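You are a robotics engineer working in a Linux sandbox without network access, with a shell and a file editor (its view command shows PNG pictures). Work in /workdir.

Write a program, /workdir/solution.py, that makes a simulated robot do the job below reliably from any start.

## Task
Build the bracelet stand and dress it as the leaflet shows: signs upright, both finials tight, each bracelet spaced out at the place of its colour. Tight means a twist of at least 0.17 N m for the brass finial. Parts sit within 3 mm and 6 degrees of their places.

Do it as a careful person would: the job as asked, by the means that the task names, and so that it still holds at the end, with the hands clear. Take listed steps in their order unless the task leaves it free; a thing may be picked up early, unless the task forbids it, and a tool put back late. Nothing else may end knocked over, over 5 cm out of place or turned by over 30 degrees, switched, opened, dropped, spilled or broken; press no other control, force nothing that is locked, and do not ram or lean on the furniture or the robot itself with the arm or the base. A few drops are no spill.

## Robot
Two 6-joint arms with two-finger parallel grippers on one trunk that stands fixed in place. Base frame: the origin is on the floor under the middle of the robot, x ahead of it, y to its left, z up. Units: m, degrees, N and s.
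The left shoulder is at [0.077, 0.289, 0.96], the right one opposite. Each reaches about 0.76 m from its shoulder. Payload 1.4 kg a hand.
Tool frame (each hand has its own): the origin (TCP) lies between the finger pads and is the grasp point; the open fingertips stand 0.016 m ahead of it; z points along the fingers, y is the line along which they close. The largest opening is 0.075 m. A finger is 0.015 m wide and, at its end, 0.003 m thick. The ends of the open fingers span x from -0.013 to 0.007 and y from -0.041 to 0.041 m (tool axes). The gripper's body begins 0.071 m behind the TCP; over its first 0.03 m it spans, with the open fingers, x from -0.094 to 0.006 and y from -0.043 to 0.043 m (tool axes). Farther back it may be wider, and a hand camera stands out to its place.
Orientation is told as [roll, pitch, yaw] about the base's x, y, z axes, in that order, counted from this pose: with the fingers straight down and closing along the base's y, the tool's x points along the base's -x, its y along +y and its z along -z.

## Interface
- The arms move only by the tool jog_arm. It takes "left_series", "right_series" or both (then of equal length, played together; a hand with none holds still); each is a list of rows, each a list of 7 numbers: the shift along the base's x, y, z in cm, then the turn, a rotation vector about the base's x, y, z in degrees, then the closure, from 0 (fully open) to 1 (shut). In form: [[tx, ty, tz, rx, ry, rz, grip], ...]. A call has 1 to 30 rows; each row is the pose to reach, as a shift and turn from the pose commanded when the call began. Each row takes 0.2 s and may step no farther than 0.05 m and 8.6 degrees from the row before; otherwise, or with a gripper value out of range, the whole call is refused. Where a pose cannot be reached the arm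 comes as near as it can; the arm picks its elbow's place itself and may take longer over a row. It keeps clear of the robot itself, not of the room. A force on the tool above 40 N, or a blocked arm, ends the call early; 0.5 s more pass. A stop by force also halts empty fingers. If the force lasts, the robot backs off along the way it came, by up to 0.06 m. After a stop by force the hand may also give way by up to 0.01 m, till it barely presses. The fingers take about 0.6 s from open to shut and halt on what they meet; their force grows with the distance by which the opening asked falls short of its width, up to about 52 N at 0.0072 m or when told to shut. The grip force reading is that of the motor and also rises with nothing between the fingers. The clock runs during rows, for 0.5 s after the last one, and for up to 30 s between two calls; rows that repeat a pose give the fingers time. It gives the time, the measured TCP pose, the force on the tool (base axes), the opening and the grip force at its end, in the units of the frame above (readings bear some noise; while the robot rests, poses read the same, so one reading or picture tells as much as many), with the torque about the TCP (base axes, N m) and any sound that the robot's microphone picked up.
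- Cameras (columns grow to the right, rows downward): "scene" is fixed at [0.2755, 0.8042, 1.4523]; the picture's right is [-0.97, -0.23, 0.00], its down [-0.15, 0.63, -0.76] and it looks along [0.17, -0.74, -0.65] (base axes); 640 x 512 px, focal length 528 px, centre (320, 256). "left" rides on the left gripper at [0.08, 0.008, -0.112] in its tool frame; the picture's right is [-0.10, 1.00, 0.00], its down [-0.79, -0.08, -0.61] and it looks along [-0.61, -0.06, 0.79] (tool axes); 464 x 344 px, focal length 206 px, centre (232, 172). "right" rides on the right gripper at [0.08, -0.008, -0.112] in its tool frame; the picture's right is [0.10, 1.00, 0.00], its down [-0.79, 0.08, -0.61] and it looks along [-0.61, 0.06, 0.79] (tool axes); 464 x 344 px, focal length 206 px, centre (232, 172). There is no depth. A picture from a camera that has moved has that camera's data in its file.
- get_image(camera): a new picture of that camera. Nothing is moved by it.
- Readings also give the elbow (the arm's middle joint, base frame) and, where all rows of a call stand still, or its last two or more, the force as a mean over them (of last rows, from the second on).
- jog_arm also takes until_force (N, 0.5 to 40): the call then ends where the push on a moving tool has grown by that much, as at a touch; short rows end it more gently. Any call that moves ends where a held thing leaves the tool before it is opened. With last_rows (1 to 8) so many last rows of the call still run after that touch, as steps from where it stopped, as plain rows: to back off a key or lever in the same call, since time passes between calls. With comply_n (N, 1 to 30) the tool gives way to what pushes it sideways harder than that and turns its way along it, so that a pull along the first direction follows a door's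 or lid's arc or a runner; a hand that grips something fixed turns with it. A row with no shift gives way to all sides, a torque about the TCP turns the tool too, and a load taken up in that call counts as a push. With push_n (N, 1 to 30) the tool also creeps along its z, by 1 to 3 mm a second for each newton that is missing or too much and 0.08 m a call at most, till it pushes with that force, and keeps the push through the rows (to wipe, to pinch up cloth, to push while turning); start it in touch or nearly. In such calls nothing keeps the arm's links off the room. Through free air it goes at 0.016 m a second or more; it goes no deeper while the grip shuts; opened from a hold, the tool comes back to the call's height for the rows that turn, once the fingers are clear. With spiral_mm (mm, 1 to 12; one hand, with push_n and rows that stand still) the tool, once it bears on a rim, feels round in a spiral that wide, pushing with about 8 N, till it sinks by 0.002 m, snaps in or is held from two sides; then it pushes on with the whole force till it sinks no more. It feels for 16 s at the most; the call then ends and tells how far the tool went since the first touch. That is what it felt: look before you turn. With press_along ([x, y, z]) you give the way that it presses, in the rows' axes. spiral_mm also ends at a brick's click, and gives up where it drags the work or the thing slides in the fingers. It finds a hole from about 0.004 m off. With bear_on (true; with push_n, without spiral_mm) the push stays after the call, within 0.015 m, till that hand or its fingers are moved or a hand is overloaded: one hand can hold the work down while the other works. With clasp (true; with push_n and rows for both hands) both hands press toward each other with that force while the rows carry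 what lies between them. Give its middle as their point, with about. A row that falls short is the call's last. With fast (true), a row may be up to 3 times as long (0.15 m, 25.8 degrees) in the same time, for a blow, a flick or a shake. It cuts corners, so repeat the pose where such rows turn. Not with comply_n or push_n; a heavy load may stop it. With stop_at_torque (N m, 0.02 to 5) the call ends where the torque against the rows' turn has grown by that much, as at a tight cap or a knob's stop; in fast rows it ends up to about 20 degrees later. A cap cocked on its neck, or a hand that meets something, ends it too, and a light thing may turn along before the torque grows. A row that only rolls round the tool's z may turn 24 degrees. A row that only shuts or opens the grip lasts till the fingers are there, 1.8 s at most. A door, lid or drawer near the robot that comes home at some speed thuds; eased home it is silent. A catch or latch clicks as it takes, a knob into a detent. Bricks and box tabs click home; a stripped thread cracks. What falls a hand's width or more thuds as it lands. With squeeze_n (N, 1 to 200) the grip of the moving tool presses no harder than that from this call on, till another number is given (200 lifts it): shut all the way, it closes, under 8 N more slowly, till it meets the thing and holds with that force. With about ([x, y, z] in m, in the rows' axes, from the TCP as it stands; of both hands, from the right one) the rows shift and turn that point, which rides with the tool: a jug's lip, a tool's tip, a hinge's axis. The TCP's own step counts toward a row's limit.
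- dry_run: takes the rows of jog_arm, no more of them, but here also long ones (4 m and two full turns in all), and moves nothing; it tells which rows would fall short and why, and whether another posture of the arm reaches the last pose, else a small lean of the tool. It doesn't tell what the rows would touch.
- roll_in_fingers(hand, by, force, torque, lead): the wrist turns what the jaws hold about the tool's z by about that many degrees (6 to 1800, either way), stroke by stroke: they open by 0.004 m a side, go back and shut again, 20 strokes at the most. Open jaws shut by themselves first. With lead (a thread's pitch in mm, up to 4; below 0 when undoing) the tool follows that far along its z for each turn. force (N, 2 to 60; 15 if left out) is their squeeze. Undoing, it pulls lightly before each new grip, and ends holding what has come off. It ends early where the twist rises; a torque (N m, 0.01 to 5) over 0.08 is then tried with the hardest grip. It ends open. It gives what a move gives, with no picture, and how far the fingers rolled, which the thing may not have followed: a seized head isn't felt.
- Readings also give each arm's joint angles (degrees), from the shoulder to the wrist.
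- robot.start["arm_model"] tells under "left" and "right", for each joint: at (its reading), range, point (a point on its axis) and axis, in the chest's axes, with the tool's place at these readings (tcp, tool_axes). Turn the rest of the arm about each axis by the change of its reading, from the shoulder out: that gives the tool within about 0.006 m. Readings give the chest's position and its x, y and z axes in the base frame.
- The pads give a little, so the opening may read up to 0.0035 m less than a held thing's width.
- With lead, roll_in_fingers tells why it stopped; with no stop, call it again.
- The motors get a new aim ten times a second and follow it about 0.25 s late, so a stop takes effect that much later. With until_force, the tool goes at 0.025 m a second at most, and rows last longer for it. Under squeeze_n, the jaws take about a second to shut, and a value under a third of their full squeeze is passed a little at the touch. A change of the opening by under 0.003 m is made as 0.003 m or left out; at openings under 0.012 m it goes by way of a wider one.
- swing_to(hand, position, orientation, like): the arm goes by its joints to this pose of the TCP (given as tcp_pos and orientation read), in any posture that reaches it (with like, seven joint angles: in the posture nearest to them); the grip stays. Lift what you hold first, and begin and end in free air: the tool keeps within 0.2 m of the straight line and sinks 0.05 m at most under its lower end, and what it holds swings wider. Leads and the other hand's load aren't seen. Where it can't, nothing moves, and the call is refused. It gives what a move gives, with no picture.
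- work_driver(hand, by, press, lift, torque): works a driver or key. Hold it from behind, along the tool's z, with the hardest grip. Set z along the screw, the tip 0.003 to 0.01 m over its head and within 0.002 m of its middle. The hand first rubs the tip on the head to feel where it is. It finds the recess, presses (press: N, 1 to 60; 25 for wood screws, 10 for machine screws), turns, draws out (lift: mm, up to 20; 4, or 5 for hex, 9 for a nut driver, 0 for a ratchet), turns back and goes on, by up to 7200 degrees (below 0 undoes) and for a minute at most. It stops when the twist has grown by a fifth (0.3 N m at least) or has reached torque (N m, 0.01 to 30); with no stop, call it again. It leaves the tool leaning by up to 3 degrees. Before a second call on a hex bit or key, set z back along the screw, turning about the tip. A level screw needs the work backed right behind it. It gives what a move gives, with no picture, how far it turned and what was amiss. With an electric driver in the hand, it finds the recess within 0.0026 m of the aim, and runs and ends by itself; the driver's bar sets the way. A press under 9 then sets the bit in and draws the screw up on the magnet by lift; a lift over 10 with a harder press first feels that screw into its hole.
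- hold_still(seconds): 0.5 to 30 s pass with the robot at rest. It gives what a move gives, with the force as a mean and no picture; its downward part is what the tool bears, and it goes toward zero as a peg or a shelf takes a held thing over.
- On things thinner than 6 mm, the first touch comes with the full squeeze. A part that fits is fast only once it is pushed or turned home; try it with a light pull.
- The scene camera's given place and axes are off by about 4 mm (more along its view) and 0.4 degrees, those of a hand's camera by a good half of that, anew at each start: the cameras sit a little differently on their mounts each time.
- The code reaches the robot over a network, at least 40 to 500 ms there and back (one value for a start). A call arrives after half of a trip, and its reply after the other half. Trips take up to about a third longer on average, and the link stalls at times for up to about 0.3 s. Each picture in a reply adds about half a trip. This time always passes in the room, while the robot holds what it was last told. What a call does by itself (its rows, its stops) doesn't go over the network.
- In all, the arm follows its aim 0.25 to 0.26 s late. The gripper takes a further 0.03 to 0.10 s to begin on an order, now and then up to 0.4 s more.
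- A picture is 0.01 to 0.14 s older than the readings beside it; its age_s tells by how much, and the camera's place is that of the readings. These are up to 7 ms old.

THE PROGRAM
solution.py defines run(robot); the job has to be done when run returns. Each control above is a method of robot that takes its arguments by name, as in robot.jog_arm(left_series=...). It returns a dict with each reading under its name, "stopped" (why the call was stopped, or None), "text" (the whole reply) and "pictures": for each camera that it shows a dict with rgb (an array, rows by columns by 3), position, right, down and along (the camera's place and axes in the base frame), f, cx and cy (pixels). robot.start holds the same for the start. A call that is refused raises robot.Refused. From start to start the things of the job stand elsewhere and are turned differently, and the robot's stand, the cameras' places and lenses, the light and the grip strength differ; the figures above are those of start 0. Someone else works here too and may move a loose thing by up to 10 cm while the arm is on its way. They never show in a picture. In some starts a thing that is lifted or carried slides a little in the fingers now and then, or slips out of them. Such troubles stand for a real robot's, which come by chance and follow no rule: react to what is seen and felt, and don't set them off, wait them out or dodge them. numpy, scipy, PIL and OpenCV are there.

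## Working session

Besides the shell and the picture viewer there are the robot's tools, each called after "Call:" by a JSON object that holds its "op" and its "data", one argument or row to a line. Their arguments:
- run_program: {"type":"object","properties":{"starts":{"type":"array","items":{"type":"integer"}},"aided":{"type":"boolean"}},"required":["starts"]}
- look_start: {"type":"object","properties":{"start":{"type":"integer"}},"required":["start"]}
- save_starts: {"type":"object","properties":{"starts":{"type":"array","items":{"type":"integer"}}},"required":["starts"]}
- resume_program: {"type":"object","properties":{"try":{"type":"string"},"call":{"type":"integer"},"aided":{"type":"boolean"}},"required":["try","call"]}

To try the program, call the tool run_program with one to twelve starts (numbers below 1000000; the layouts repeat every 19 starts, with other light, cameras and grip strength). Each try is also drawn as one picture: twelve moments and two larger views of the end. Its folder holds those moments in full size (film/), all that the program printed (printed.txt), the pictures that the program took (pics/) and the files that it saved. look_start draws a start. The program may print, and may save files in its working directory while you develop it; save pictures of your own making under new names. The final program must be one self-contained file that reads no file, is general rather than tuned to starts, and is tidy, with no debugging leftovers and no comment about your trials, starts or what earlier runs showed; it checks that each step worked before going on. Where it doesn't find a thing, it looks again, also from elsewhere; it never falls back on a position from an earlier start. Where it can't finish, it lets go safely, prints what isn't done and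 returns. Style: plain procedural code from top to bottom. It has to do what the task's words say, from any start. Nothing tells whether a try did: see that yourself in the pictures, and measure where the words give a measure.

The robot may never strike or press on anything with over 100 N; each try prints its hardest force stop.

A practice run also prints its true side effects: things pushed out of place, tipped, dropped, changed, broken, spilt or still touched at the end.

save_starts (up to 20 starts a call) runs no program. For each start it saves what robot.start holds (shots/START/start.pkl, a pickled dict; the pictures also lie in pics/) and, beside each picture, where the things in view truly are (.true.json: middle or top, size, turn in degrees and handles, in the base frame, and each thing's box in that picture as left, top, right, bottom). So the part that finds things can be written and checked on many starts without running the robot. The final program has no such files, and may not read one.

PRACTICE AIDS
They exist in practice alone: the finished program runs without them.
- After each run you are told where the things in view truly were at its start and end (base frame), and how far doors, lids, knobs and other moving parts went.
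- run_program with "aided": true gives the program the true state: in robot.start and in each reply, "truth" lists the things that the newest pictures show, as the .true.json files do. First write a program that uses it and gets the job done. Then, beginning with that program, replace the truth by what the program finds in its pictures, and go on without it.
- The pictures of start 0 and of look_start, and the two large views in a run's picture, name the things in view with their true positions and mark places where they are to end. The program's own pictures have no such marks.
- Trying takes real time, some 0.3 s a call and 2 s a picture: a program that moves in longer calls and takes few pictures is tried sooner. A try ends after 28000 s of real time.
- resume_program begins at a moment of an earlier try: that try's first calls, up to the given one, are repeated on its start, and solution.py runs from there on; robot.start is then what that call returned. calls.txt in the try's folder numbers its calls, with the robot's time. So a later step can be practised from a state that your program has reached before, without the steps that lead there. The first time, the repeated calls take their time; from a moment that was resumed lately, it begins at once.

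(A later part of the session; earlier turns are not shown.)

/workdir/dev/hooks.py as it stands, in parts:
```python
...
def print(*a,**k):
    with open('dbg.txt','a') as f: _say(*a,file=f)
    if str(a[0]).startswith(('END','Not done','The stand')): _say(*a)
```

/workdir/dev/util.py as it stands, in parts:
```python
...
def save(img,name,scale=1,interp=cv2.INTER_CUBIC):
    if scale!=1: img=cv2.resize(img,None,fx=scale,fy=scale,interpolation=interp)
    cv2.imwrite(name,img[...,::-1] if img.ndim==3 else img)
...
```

Call:
{"op": "run_program", "data": {
  "starts": [152,153,154,155,156,157,158]
}}

```text
start 152: the program ran to its end; ended at 2857 s after 1083 calls; force stops 0; side effects: none; picture: runs/073_start152/film.png
truly, at the start (base frame, m): weighted stand base middle [0.494, -0.024, 0.754], turned -90.0 degrees; short oak post middle [0.605, 0.15, 0.809], turned -90.0 degrees; square brass collar middle [0.349, 0.079, 0.744], turned -104.0 degrees; velvet bar middle [0.489, 0.331, 0.763], turned 101.0 degrees; tall oak post middle [0.605, 0.21, 0.852], turned -90.0 degrees; square brass collar middle [0.734, 0.279, 0.744], turned -11.0 degrees; velvet bar middle [0.502, -0.278, 0.763], turned 101.0 degrees; sign plate middle [0.61, -0.295, 0.773], turned -90.0 degrees; sign plate middle [0.65, -0.295, 0.773], turned -90.0 degrees; sign plate middle [0.57, -0.295, 0.773], turned -90.0 degrees; wide laced bracelet middle [0.398, -0.386, 0.778], turned -87.0 degrees; wide laced bracelet middle [0.307, 0.161, 0.75], turned 171.0 degrees; wide laced bracelet middle [0.385, 0.274, 0.778], turned -90.0 degrees; wide laced bracelet middle [0.377, -0.189, 0.75], turned -69.0 degrees; wide laced bracelet middle [0.385, 0.226, 0.778],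 turned -90.0 degrees; wide laced bracelet middle [0.375, 0.412, 0.75], turned 70.0 degrees
truly, at the end (base frame, m): weighted stand base middle [0.407, 0.001, 0.754], turned -90.0 degrees; velvet bar middle [0.376, 0.002, 0.84], turned 90.0 degrees; tall oak post middle [0.473, 0.001, 0.852], turned -92.0 degrees; square brass collar middle [0.473, 0.002, 0.772], turned -91.0 degrees; velvet bar middle [0.473, 0.001, 0.925], turned -91.0 degrees; sign plate middle [0.321, 0.065, 0.773], turned -90.0 degrees; sign plate middle [0.321, 0.001, 0.773], turned -90.0 degrees; sign plate middle [0.321, -0.063, 0.773], turned -90.0 degrees; wide laced bracelet middle [0.377, 0.091, 0.833], turned 91.0 degrees; wide laced bracelet middle [0.376, 0.047, 0.833], turned 90.0 degrees; wide laced bracelet middle [0.378, -0.044, 0.833], turned -89.0 degrees; wide laced bracelet middle [0.378, -0.089, 0.833], turned -90.0 degrees; wide laced bracelet middle [0.473, 0.09, 0.918], turned -92.0 degrees; wide laced bracelet middle [0.475, 0.046, 0.918], turned 89.0 degrees; wide laced bracelet middle [0.47, -0.044, 0.918], turned -91.0 degrees; wide laced bracelet middle [0.47, -0.089, 0.918], turned -91.0 degrees
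The stand is built and dressed.

start 153: the program ran to its end; ended at 3170 s after 1056 calls; force stops 0; side effects: none; picture: runs/073_start153/film.png
truly, at the start (base frame, m): weighted stand base middle [0.469, -0.025, 0.754], turned 80.0 degrees; short oak post middle [0.505, 0.2, 0.809], turned -90.0 degrees; square brass collar middle [0.582, 0.15, 0.744], turned 129.0 degrees; velvet bar middle [0.401, 0.306, 0.763], turned -90.0 degrees; tall oak post middle [0.505, 0.26, 0.852], turned -90.0 degrees; square brass collar middle [0.563, 0.307, 0.744], turned 179.0 degrees; velvet bar middle [0.39, -0.308, 0.763], turned -90.0 degrees; sign plate middle [0.51, -0.245, 0.773], turned -90.0 degrees; sign plate middle [0.55, -0.245, 0.773], turned -90.0 degrees; sign plate middle [0.47, -0.245, 0.773], turned -90.0 degrees; wide laced bracelet middle [0.276, -0.363, 0.778], turned -103.0 degrees; wide laced bracelet middle [0.251, 0.143, 0.75], turned 166.0 degrees; wide laced bracelet middle [0.297, 0.334, 0.778], turned -87.0 degrees; wide laced bracelet middle [0.285, -0.052, 0.75], turned -156.0 degrees; wide laced bracelet middle [0.299, 0.286, 0.778], turned -87.0 degrees; wide laced bracelet middle [0.264, 0.472, 0.75], turned 96.0 degrees
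truly, at the end (base frame, m): weighted stand base middle [0.366, 0.001, 0.754], turned -88.0 degrees; square brass collar middle [0.432, 0.004, 0.772], turned -178.0 degrees; velvet bar middle [0.336, -0.001, 0.84], turned 92.0 degrees; tall oak post middle [0.432, 0.004, 0.852], turned -89.0 degrees; square brass collar middle [0.336, 0.0, 0.772], turned 91.0 degrees; velvet bar middle [0.432, 0.004, 0.925], turned 92.0 degrees; sign plate middle [0.277, 0.062, 0.773], turned -88.0 degrees; sign plate middle [0.28, -0.003, 0.773], turned -88.0 degrees; sign plate middle [0.283, -0.067, 0.773], turned -88.0 degrees; wide laced bracelet middle [0.333, 0.088, 0.833], turned 92.0 degrees; wide laced bracelet middle [0.334, 0.046, 0.833], turned 93.0 degrees; wide laced bracelet middle [0.338, -0.045, 0.833], turned 92.0 degrees; wide laced bracelet middle [0.339, -0.089, 0.833], turned 93.0 degrees; wide laced bracelet middle [0.428, 0.094, 0.918], turned -88.0 degrees; wide laced bracelet middle [0.43, 0.048, 0.918], turned 93.0 degrees; wide laced bracelet middle [0.434, -0.042, 0.918], turned -88.0 degrees
The stand is built and dressed.

start 154: the program ran to its end; ended at 2739 s after 1055 calls; force stops 0; side effects: none; picture: runs/073_start154/film.png
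truly, at the start (base frame, m): weighted stand base middle [0.457, -0.031, 0.754], turned 83.0 degrees; short oak post middle [0.505, 0.2, 0.809], turned -90.0 degrees; square brass collar middle [0.694, 0.235, 0.744], turned -108.0 degrees; velvet bar middle [0.627, 0.359, 0.763], turned -171.0 degrees; tall oak post middle [0.505, 0.26, 0.852], turned -90.0 degrees; square brass collar middle [0.547, 0.467, 0.744], turned -67.0 degrees; velvet bar middle [0.402, -0.306, 0.763], turned -90.0 degrees; sign plate middle [0.51, -0.245, 0.773], turned -90.0 degrees; sign plate middle [0.55, -0.245, 0.773], turned -90.0 degrees; sign plate middle [0.47, -0.245, 0.773], turned -90.0 degrees; wide laced bracelet middle [0.346, -0.324, 0.772], turned 0.0 degrees; wide laced bracelet middle [0.337, 0.153, 0.75], turned -175.0 degrees; wide laced bracelet middle [0.377, 0.34, 0.778], turned -86.0 degrees; wide laced bracelet middle [0.26, -0.148, 0.75], turned 33.0 degrees; wide laced bracelet middle [0.242, 0.155, 0.75], turned 82.0 degrees; wide laced bracelet middle [0.24, 0.404, 0.75], turned 161.0 degrees
truly, at the end (base frame, m): weighted stand base middle [0.374, 0.004, 0.754], turned -90.0 degrees; square brass collar middle [0.44, 0.004, 0.772], turned 180.0 degrees; velvet bar middle [0.344, 0.004, 0.84], turned 90.0 degrees; tall oak post middle [0.44, 0.004, 0.852], turned -90.0 degrees; square brass collar middle [0.344, 0.004, 0.772], turned 179.0 degrees; velvet bar middle [0.44, 0.004, 0.925], turned 89.0 degrees; sign plate middle [0.288, 0.068, 0.773], turned -90.0 degrees; sign plate middle [0.288, 0.003, 0.773], turned -90.0 degrees; sign plate middle [0.288, -0.06, 0.773], turned -90.0 degrees; wide laced bracelet middle [0.344, 0.094, 0.833], turned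 90.0 degrees; wide laced bracelet middle [0.345, 0.05, 0.833], turned 90.0 degrees; wide laced bracelet middle [0.343, -0.041, 0.833], turned 90.0 degrees; wide laced bracelet middle [0.345, -0.085, 0.833], turned -90.0 degrees; wide laced bracelet middle [0.442, 0.093, 0.918], turned 90.0 degrees; wide laced bracelet middle [0.44, 0.048, 0.918], turned 89.0 degrees; wide laced bracelet middle [0.439, -0.041, 0.918], turned 89.0 degrees
The stand is built and dressed.

start 155: the program ran to its end; ended at 4193 s after 1492 calls; force stops 0; side effects: none; picture: runs/073_start155/film.png
truly, at the start (base frame, m): weighted stand base middle [0.553, 0.125, 0.754], turned 0.0 degrees; short oak post middle [0.605, 0.35, 0.809], turned -90.0 degrees; square brass collar middle [0.724, 0.613, 0.744], turned 103.0 degrees; velvet bar middle [0.424, 0.28, 0.763], turned 0.0 degrees; tall oak post middle [0.605, 0.41, 0.852], turned -90.0 degrees; square brass collar middle [0.652, 0.275, 0.744], turned 32.0 degrees; velvet bar middle [0.492, -0.127, 0.763], turned -91.0 degrees; sign plate middle [0.61, -0.095, 0.773], turned -90.0 degrees; sign plate middle [0.65, -0.095, 0.773], turned -90.0 degrees; sign plate middle [0.57, -0.095, 0.773], turned -90.0 degrees; wide laced bracelet middle [0.385, -0.174, 0.778], turned -90.0 degrees; wide laced bracelet middle [0.362, 0.362, 0.778], turned -92.0 degrees; wide laced bracelet middle [0.537, 0.439, 0.772], turned 26.0 degrees; wide laced bracelet middle [0.355, 0.064, 0.75], turned 12.0 degrees; wide laced bracelet middle [0.363, 0.409, 0.778], turned -92.0 degrees; wide laced bracelet middle [0.438, 0.598, 0.75], turned 164.0 degrees
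truly, at the end (base frame, m): weighted stand base middle [0.404, 0.063, 0.754], turned -90.0 degrees; velvet bar middle [0.374, 0.063, 0.84], turned -93.0 degrees; tall oak post middle [0.47, 0.063, 0.852], turned -92.0 degrees; square brass collar middle [0.47, 0.063, 0.772], turned -91.0 degrees; velvet bar middle [0.47, 0.063, 0.925], turned 88.0 degrees; wide laced bracelet middle [0.372, 0.019, 0.833], turned -92.0 degrees; wide laced bracelet middle [0.371, -0.026, 0.833], turned -90.0 degrees; wide laced bracelet middle [0.471, 0.151, 0.918], turned 89.0 degrees; wide laced bracelet middle [0.473, 0.108, 0.918], turned 89.0 degrees; wide laced bracelet middle [0.468, 0.018, 0.918], turned -91.0 degrees; wide laced bracelet middle [0.469, -0.027, 0.918], turned -90.0 degrees; brass finial middle [0.47, 0.063, 0.958], turned 79.0 degrees; bangle tray middle [0.364, 0.433, 0.748], turned -92.0 degrees
base: the right arm was stopped: stopped in row 6 (right hand): the held thing left the tool; the commanded pose is now the measured one
The stand is built and dressed.

start 156: the program ran to its end; ended at 2940 s after 992 calls; force stops 0; side effects: none; picture: runs/073_start156/film.png
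truly, at the start (base frame, m): weighted stand base middle [0.47, 0.049, 0.754], turned -180.0 degrees; short oak post middle [0.505, 0.25, 0.809], turned -90.0 degrees; square brass collar middle [0.689, 0.288, 0.744], turned 63.0 degrees; velvet bar middle [0.42, 0.368, 0.763], turned -107.0 degrees; tall oak post middle [0.505, 0.31, 0.852], turned -90.0 degrees; square brass collar middle [0.602, 0.448, 0.744], turned 89.0 degrees; velvet bar middle [0.361, -0.432, 0.763], turned -165.0 degrees; sign plate middle [0.51, -0.195, 0.773], turned -90.0 degrees; sign plate middle [0.55, -0.195, 0.773], turned -90.0 degrees; sign plate middle [0.47, -0.195, 0.773], turned -90.0 degrees; wide laced bracelet middle [0.364, -0.248, 0.75], turned 36.0 degrees; wide laced bracelet middle [0.291, 0.091, 0.75], turned -140.0 degrees; wide laced bracelet middle [0.262, 0.41, 0.778], turned -95.0 degrees; wide laced bracelet middle [0.253, -0.088, 0.75], turned -84.0 degrees; wide laced bracelet middle [0.258, 0.362, 0.778], turned -95.0 degrees; wide laced bracelet middle [0.266, 0.458, 0.778], turned -95.0 degrees
truly, at the end (base frame, m): weighted stand base middle [0.378, 0.047, 0.754], turned -91.0 degrees; square brass collar middle [0.444, 0.047, 0.772], turned -1.0 degrees; velvet bar middle [0.348, 0.048, 0.84], turned 89.0 degrees; tall oak post middle [0.444, 0.047, 0.852], turned -91.0 degrees; square brass collar middle [0.348, 0.048, 0.772], turned -1.0 degrees; velvet bar middle [0.444, 0.046, 0.925], turned -91.0 degrees; sign plate middle [0.293, 0.113, 0.773], turned -90.0 degrees; sign plate middle [0.292, 0.048, 0.773], turned -90.0 degrees; sign plate middle [0.291, -0.016, 0.773], turned -90.0 degrees; wide laced bracelet middle [0.35, 0.137, 0.833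], turned 89.0 degrees; wide laced bracelet middle [0.35, 0.092, 0.833], turned 90.0 degrees; wide laced bracelet middle [0.349, 0.003, 0.833], turned 90.0 degrees; wide laced bracelet middle [0.348, -0.042, 0.833], turned -91.0 degrees; wide laced bracelet middle [0.446, 0.136, 0.918], turned 89.0 degrees; wide laced bracelet middle [0.445, 0.092, 0.918], turned 90.0 degrees; wide laced bracelet middle [0.442, 0.002, 0.918], turned -91.0 degrees
The stand is built and dressed.

start 157: the program ran to its end; ended at 2848 s after 1122 calls; force stops 0; side effects: none; picture: runs/073_start157/film.png
truly, at the start (base frame, m): weighted stand base middle [0.41, 0.049, 0.754], turned 122.0 degrees; short oak post middle [0.505, 0.25, 0.809], turned -90.0 degrees; square brass collar middle [0.649, 0.455, 0.744], turned -122.0 degrees; velvet bar middle [0.367, 0.341, 0.763], turned -87.0 degrees; tall oak post middle [0.505, 0.31, 0.852], turned -90.0 degrees; square brass collar middle [0.435, 0.439, 0.744], turned -6.0 degrees; velvet bar middle [0.399, -0.253, 0.763], turned -88.0 degrees; sign plate middle [0.51, -0.195, 0.773], turned -90.0 degrees; sign plate middle [0.55, -0.195, 0.773], turned -90.0 degrees; sign plate middle [0.47, -0.195, 0.773], turned -90.0 degrees; wide laced bracelet middle [0.291, -0.278, 0.778], turned -90.0 degrees; wide laced bracelet middle [0.258, 0.242, 0.778], turned -88.0 degrees; wide laced bracelet middle [0.254, 0.338, 0.778], turned -88.0 degrees; wide laced bracelet middle [0.291, -0.182, 0.778], turned -90.0 degrees; wide laced bracelet middle [0.256, 0.29, 0.778], turned -88.0 degrees; wide laced bracelet middle [0.307, 0.541, 0.75], turned -140.0 degrees
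truly, at the end (base frame, m): weighted stand base middle [0.366, 0.008, 0.754], turned -92.0 degrees; velvet bar middle [0.432, 0.006, 0.925], turned 87.0 degrees; tall oak post middle [0.432, 0.006, 0.852], turned -93.0 degrees; velvet bar middle [0.336, 0.009, 0.84], turned -93.0 degrees; sign plate middle [0.282, 0.075, 0.773], turned -92.0 degrees; sign plate middle [0.28, 0.01, 0.773], turned -91.0 degrees; wide laced bracelet middle [0.339, 0.098, 0.833], turned -92.0 degrees; wide laced bracelet middle [0.338, 0.054, 0.833], turned -92.0 degrees; wide laced bracelet middle [0.435, 0.097, 0.918], turned -92.0 degrees; wide laced bracelet middle [0.433, 0.05, 0.918], turned 88.0 degrees; wide laced bracelet middle [0.43, -0.038, 0.918], turned -93.0 degrees; wide laced bracelet middle [0.429, -0.085, 0.918], turned -92.0 degrees; brass finial middle [0.336, 0.009, 0.873], turned 48.0 degrees; brass finial middle [0.432, 0.006, 0.958], turned -178.0 degrees; bangle tray middle [0.255, 0.314, 0.748], turned -88.0 degrees; bangle tray middle [0.291, -0.254, 0.748], turned -90.0 degrees
cream sign: no room to tilt it
finial: the right arm was stopped: stopped in row 7 (right hand): the held thing left the tool; the commanded pose is now the measured one
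The stand is built and dressed.

start 158: the program ran to its end; ended at 3388 s after 1215 calls; force stops 0; side effects: none; picture: runs/073_start158/film.png
truly, at the start (base frame, m): weighted stand base middle [0.547, 0.094, 0.754], turned 177.0 degrees; short oak post middle [0.555, 0.3, 0.809], turned -90.0 degrees; square brass collar middle [0.493, 0.637, 0.744], turned -112.0 degrees; velvet bar middle [0.471, 0.376, 0.763], turned 94.0 degrees; tall oak post middle [0.555, 0.36, 0.852], turned -90.0 degrees; square brass collar middle [0.651, 0.461, 0.744], turned 35.0 degrees; velvet bar middle [0.445, -0.198, 0.763], turned -93.0 degrees; sign plate middle [0.56, -0.145, 0.773], turned -90.0 degrees; sign plate middle [0.6, -0.145, 0.773], turned -90.0 degrees; sign plate middle [0.52, -0.145, 0.773], turned -90.0 degrees; wide laced bracelet middle [0.358, -0.207, 0.778], turned -85.0 degrees; wide laced bracelet middle [0.341, 0.193, 0.778], turned -92.0 degrees; wide laced bracelet middle [0.345, 0.289, 0.778], turned -92.0 degrees; wide laced bracelet middle [0.329, 0.04, 0.75], turned -153.0 degrees; wide laced bracelet middle [0.343, 0.241, 0.778], turned -92.0 degrees; wide laced bracelet middle [0.36, 0.464, 0.75], turned -140.0 degrees
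truly, at the end (base frame, m): weighted stand base middle [0.364, 0.038, 0.754], turned -90.0 degrees; velvet bar middle [0.334, 0.038, 0.84], turned -91.0 degrees; square brass collar middle [0.334, 0.038, 0.772], turned -91.0 degrees; velvet bar middle [0.43, 0.037, 0.925], turned -90.0 degrees; sign plate middle [0.278, 0.101, 0.773], turned -90.0 degrees; sign plate middle [0.278, 0.037, 0.773], turned -90.0 degrees; sign plate middle [0.277, -0.026, 0.773], turned -90.0 degrees; wide laced bracelet middle [0.335, 0.126, 0.833], turned -90.0 degrees; wide laced bracelet middle [0.335, 0.083, 0.833], turned -91.0 degrees; wide laced bracelet middle [0.333, -0.007, 0.833], turned -91.0 degrees; wide laced bracelet middle [0.332, -0.051, 0.833], turned 89.0 degrees; wide laced bracelet middle [0.431, 0.127, 0.918], turned 89.0 degrees; wide laced bracelet middle [0.429, 0.083, 0.918], turned 90.0 degrees; bangle tray middle [0.344, 0.265, 0.748], turned -92.0 degrees
collar: the collar 2 is out of reach
collar: the collar 2 is out of reach
The stand is built and dressed.
```

```bash
cd /workdir; ls runs | tail -20; cmp solution.py /tmp/final1.py && echo same; ls runs/073_start155
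```

```text
071_start15
071_start17
071_start4
071_start6
071_start9
072_start0
072_start10
072_start12
072_start2
072_start3
072_start5
072_start7
072_start8
073_start152
073_start153
073_start154
073_start155
073_start156
073_start157
073_start158
same
calls.txt
film
film.png
pics
printed.txt
solution.py
```

View /workdir/runs/073_start155/film.png

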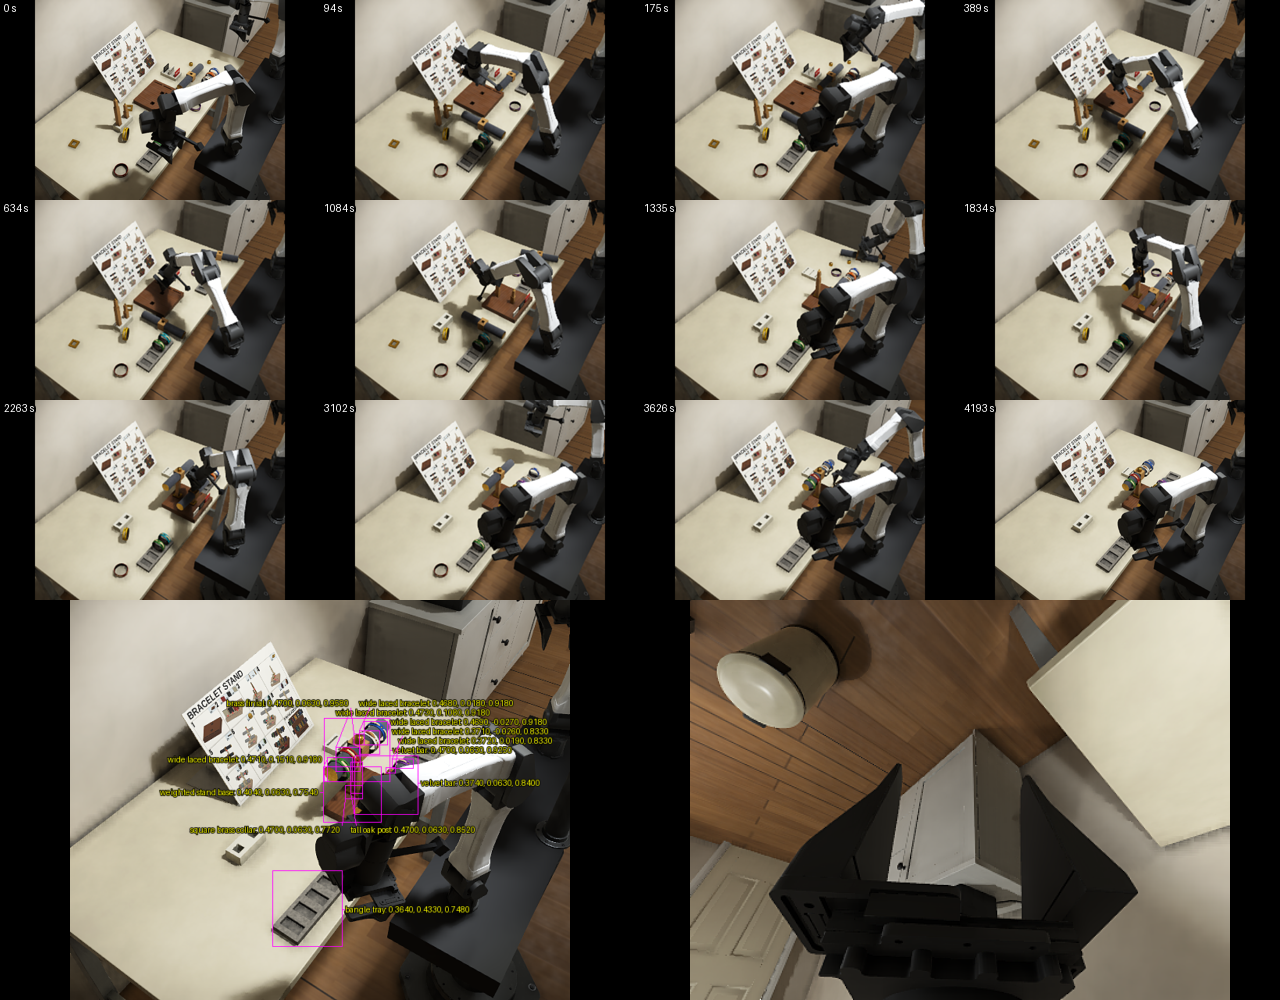

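```bash
cd /workdir; for s in 152 153 154 155 156 157 158; do echo == $s; ls runs/073_start$s/pics | grep png | tail -8 | tr '\n' ' '; echo; cat runs/073_start$s/printed.txt | tail -8; done; ls runs/073_start155/film
```

```text
== 152
970_right.png 974_right.png 976_right.png 985_right.png 987_right.png 991_right.png 994_right.png 997_right.png 
The stand is built and dressed.
== 153
972_right.png 976_right.png 979_right.png 982_right.png 985_right.png 990_right.png 994_right.png 996_right.png 
The stand is built and dressed.
== 154
978_left.png 980_left.png 985_left.png 986_left.png 989_left.png 992_left.png 995_left.png 998_left.png 
The stand is built and dressed.
== 155
956_right.png 958_right.png 962_right.png 966_right.png 973_right.png 980_right.png 987_right.png 994_right.png 
base: the right arm was stopped: stopped in row 6 (right hand): the held thing left the tool; the commanded pose is now the measured one
The stand is built and dressed.
== 156
972_left.png 976_left.png 979_left.png 982_left.png 985_left.png 988_left.png 991_left.png 997_left.png 
The stand is built and dressed.
== 157
970_left.png 975_left.png 981_right.png 983_right.png 987_right.png 990_right.png 993_right.png 997_right.png 
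cream sign: no room to tilt it
finial: the right arm was stopped: stopped in row 7 (right hand): the held thing left the tool; the commanded pose is now the measured one
The stand is built and dressed.
== 158
973_left.png 978_left.png 984_right.png 986_right.png 990_right.png 993_right.png 996_right.png 999_right.png 
collar: the collar 2 is out of reach
collar: the collar 2 is out of reach
The stand is built and dressed.
00_0s.png
01_94s.png
02_175s.png
03_389s.png
04_634s.png
05_1084s.png
06_1335s.png
07_1834s.png
08_2263s.png
09_3102s.png
10_3626s.png
11_4193s.png
```

```bash
cd /workdir; cat > /tmp/last.py <<'E'
import sys,glob,os
from PIL import Image, ImageDraw
out=sys.argv[1]; runs=sys.argv[2:]
rows=[]
for r in runs:
    fs=glob.glob(r+'/pics/*.png')
    fs.sort(key=lambda f:int(os.path.basename(f).split('_')[0]))
    print(r,[os.path.basename(f) for f in fs[-8:]])
    rows.append((r,fs[-3:]))
W,H=464,344
im=Image.new('RGB',(W*3,H*len(rows)))
d=ImageDraw.Draw(im)
for i,(r,fs) in enumerate(rows):
    for j,f in enumerate(fs):
        im.paste(Image.open(f).convert('RGB').resize((W,H)),(j*W,i*H))
        d.text((j*W+3,i*H+3),r[-8:]+' '+os.path.basename(f),fill=(255,255,0))
im.save(out)
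E
python3 /tmp/last.py /tmp/l1.png runs/073_start15{2,3,4,5}; python3 /tmp/last.py /tmp/l2.png runs/073_start15{6,7,8}
```

```text
runs/073_start152 ['1133_left.png', '1135_left.png', '1137_left.png', '1141_left.png', '1143_left.png', '1146_left.png', '1148_left.png', '1150_left.png']
runs/073_start153 ['1109_left.png', '1112_left.png', '1114_left.png', '1116_left.png', '1118_left.png', '1121_left.png', '1123_left.png', '1125_left.png']
runs/073_start154 ['1106_left.png', '1108_left.png', '1110_left.png', '1113_left.png', '1115_left.png', '1117_left.png', '1119_left.png', '1123_left.png']
runs/073_start155 ['1549_left.png', '1552_left.png', '1554_left.png', '1556_left.png', '1558_left.png', '1561_left.png', '1563_left.png', '1566_left.png']
runs/073_start156 ['1043_left.png', '1046_left.png', '1048_left.png', '1050_left.png', '1052_left.png', '1055_left.png', '1057_left.png', '1059_left.png']
runs/073_start157 ['1171_left.png', '1174_left.png', '1177_left.png', '1180_left.png', '1182_left.png', '1185_left.png', '1187_left.png', '1190_left.png']
runs/073_start158 ['1270_left.png', '1273_left.png', '1275_left.png', '1277_left.png', '1279_left.png', '1282_left.png', '1284_left.png', '1286_left.png']
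```

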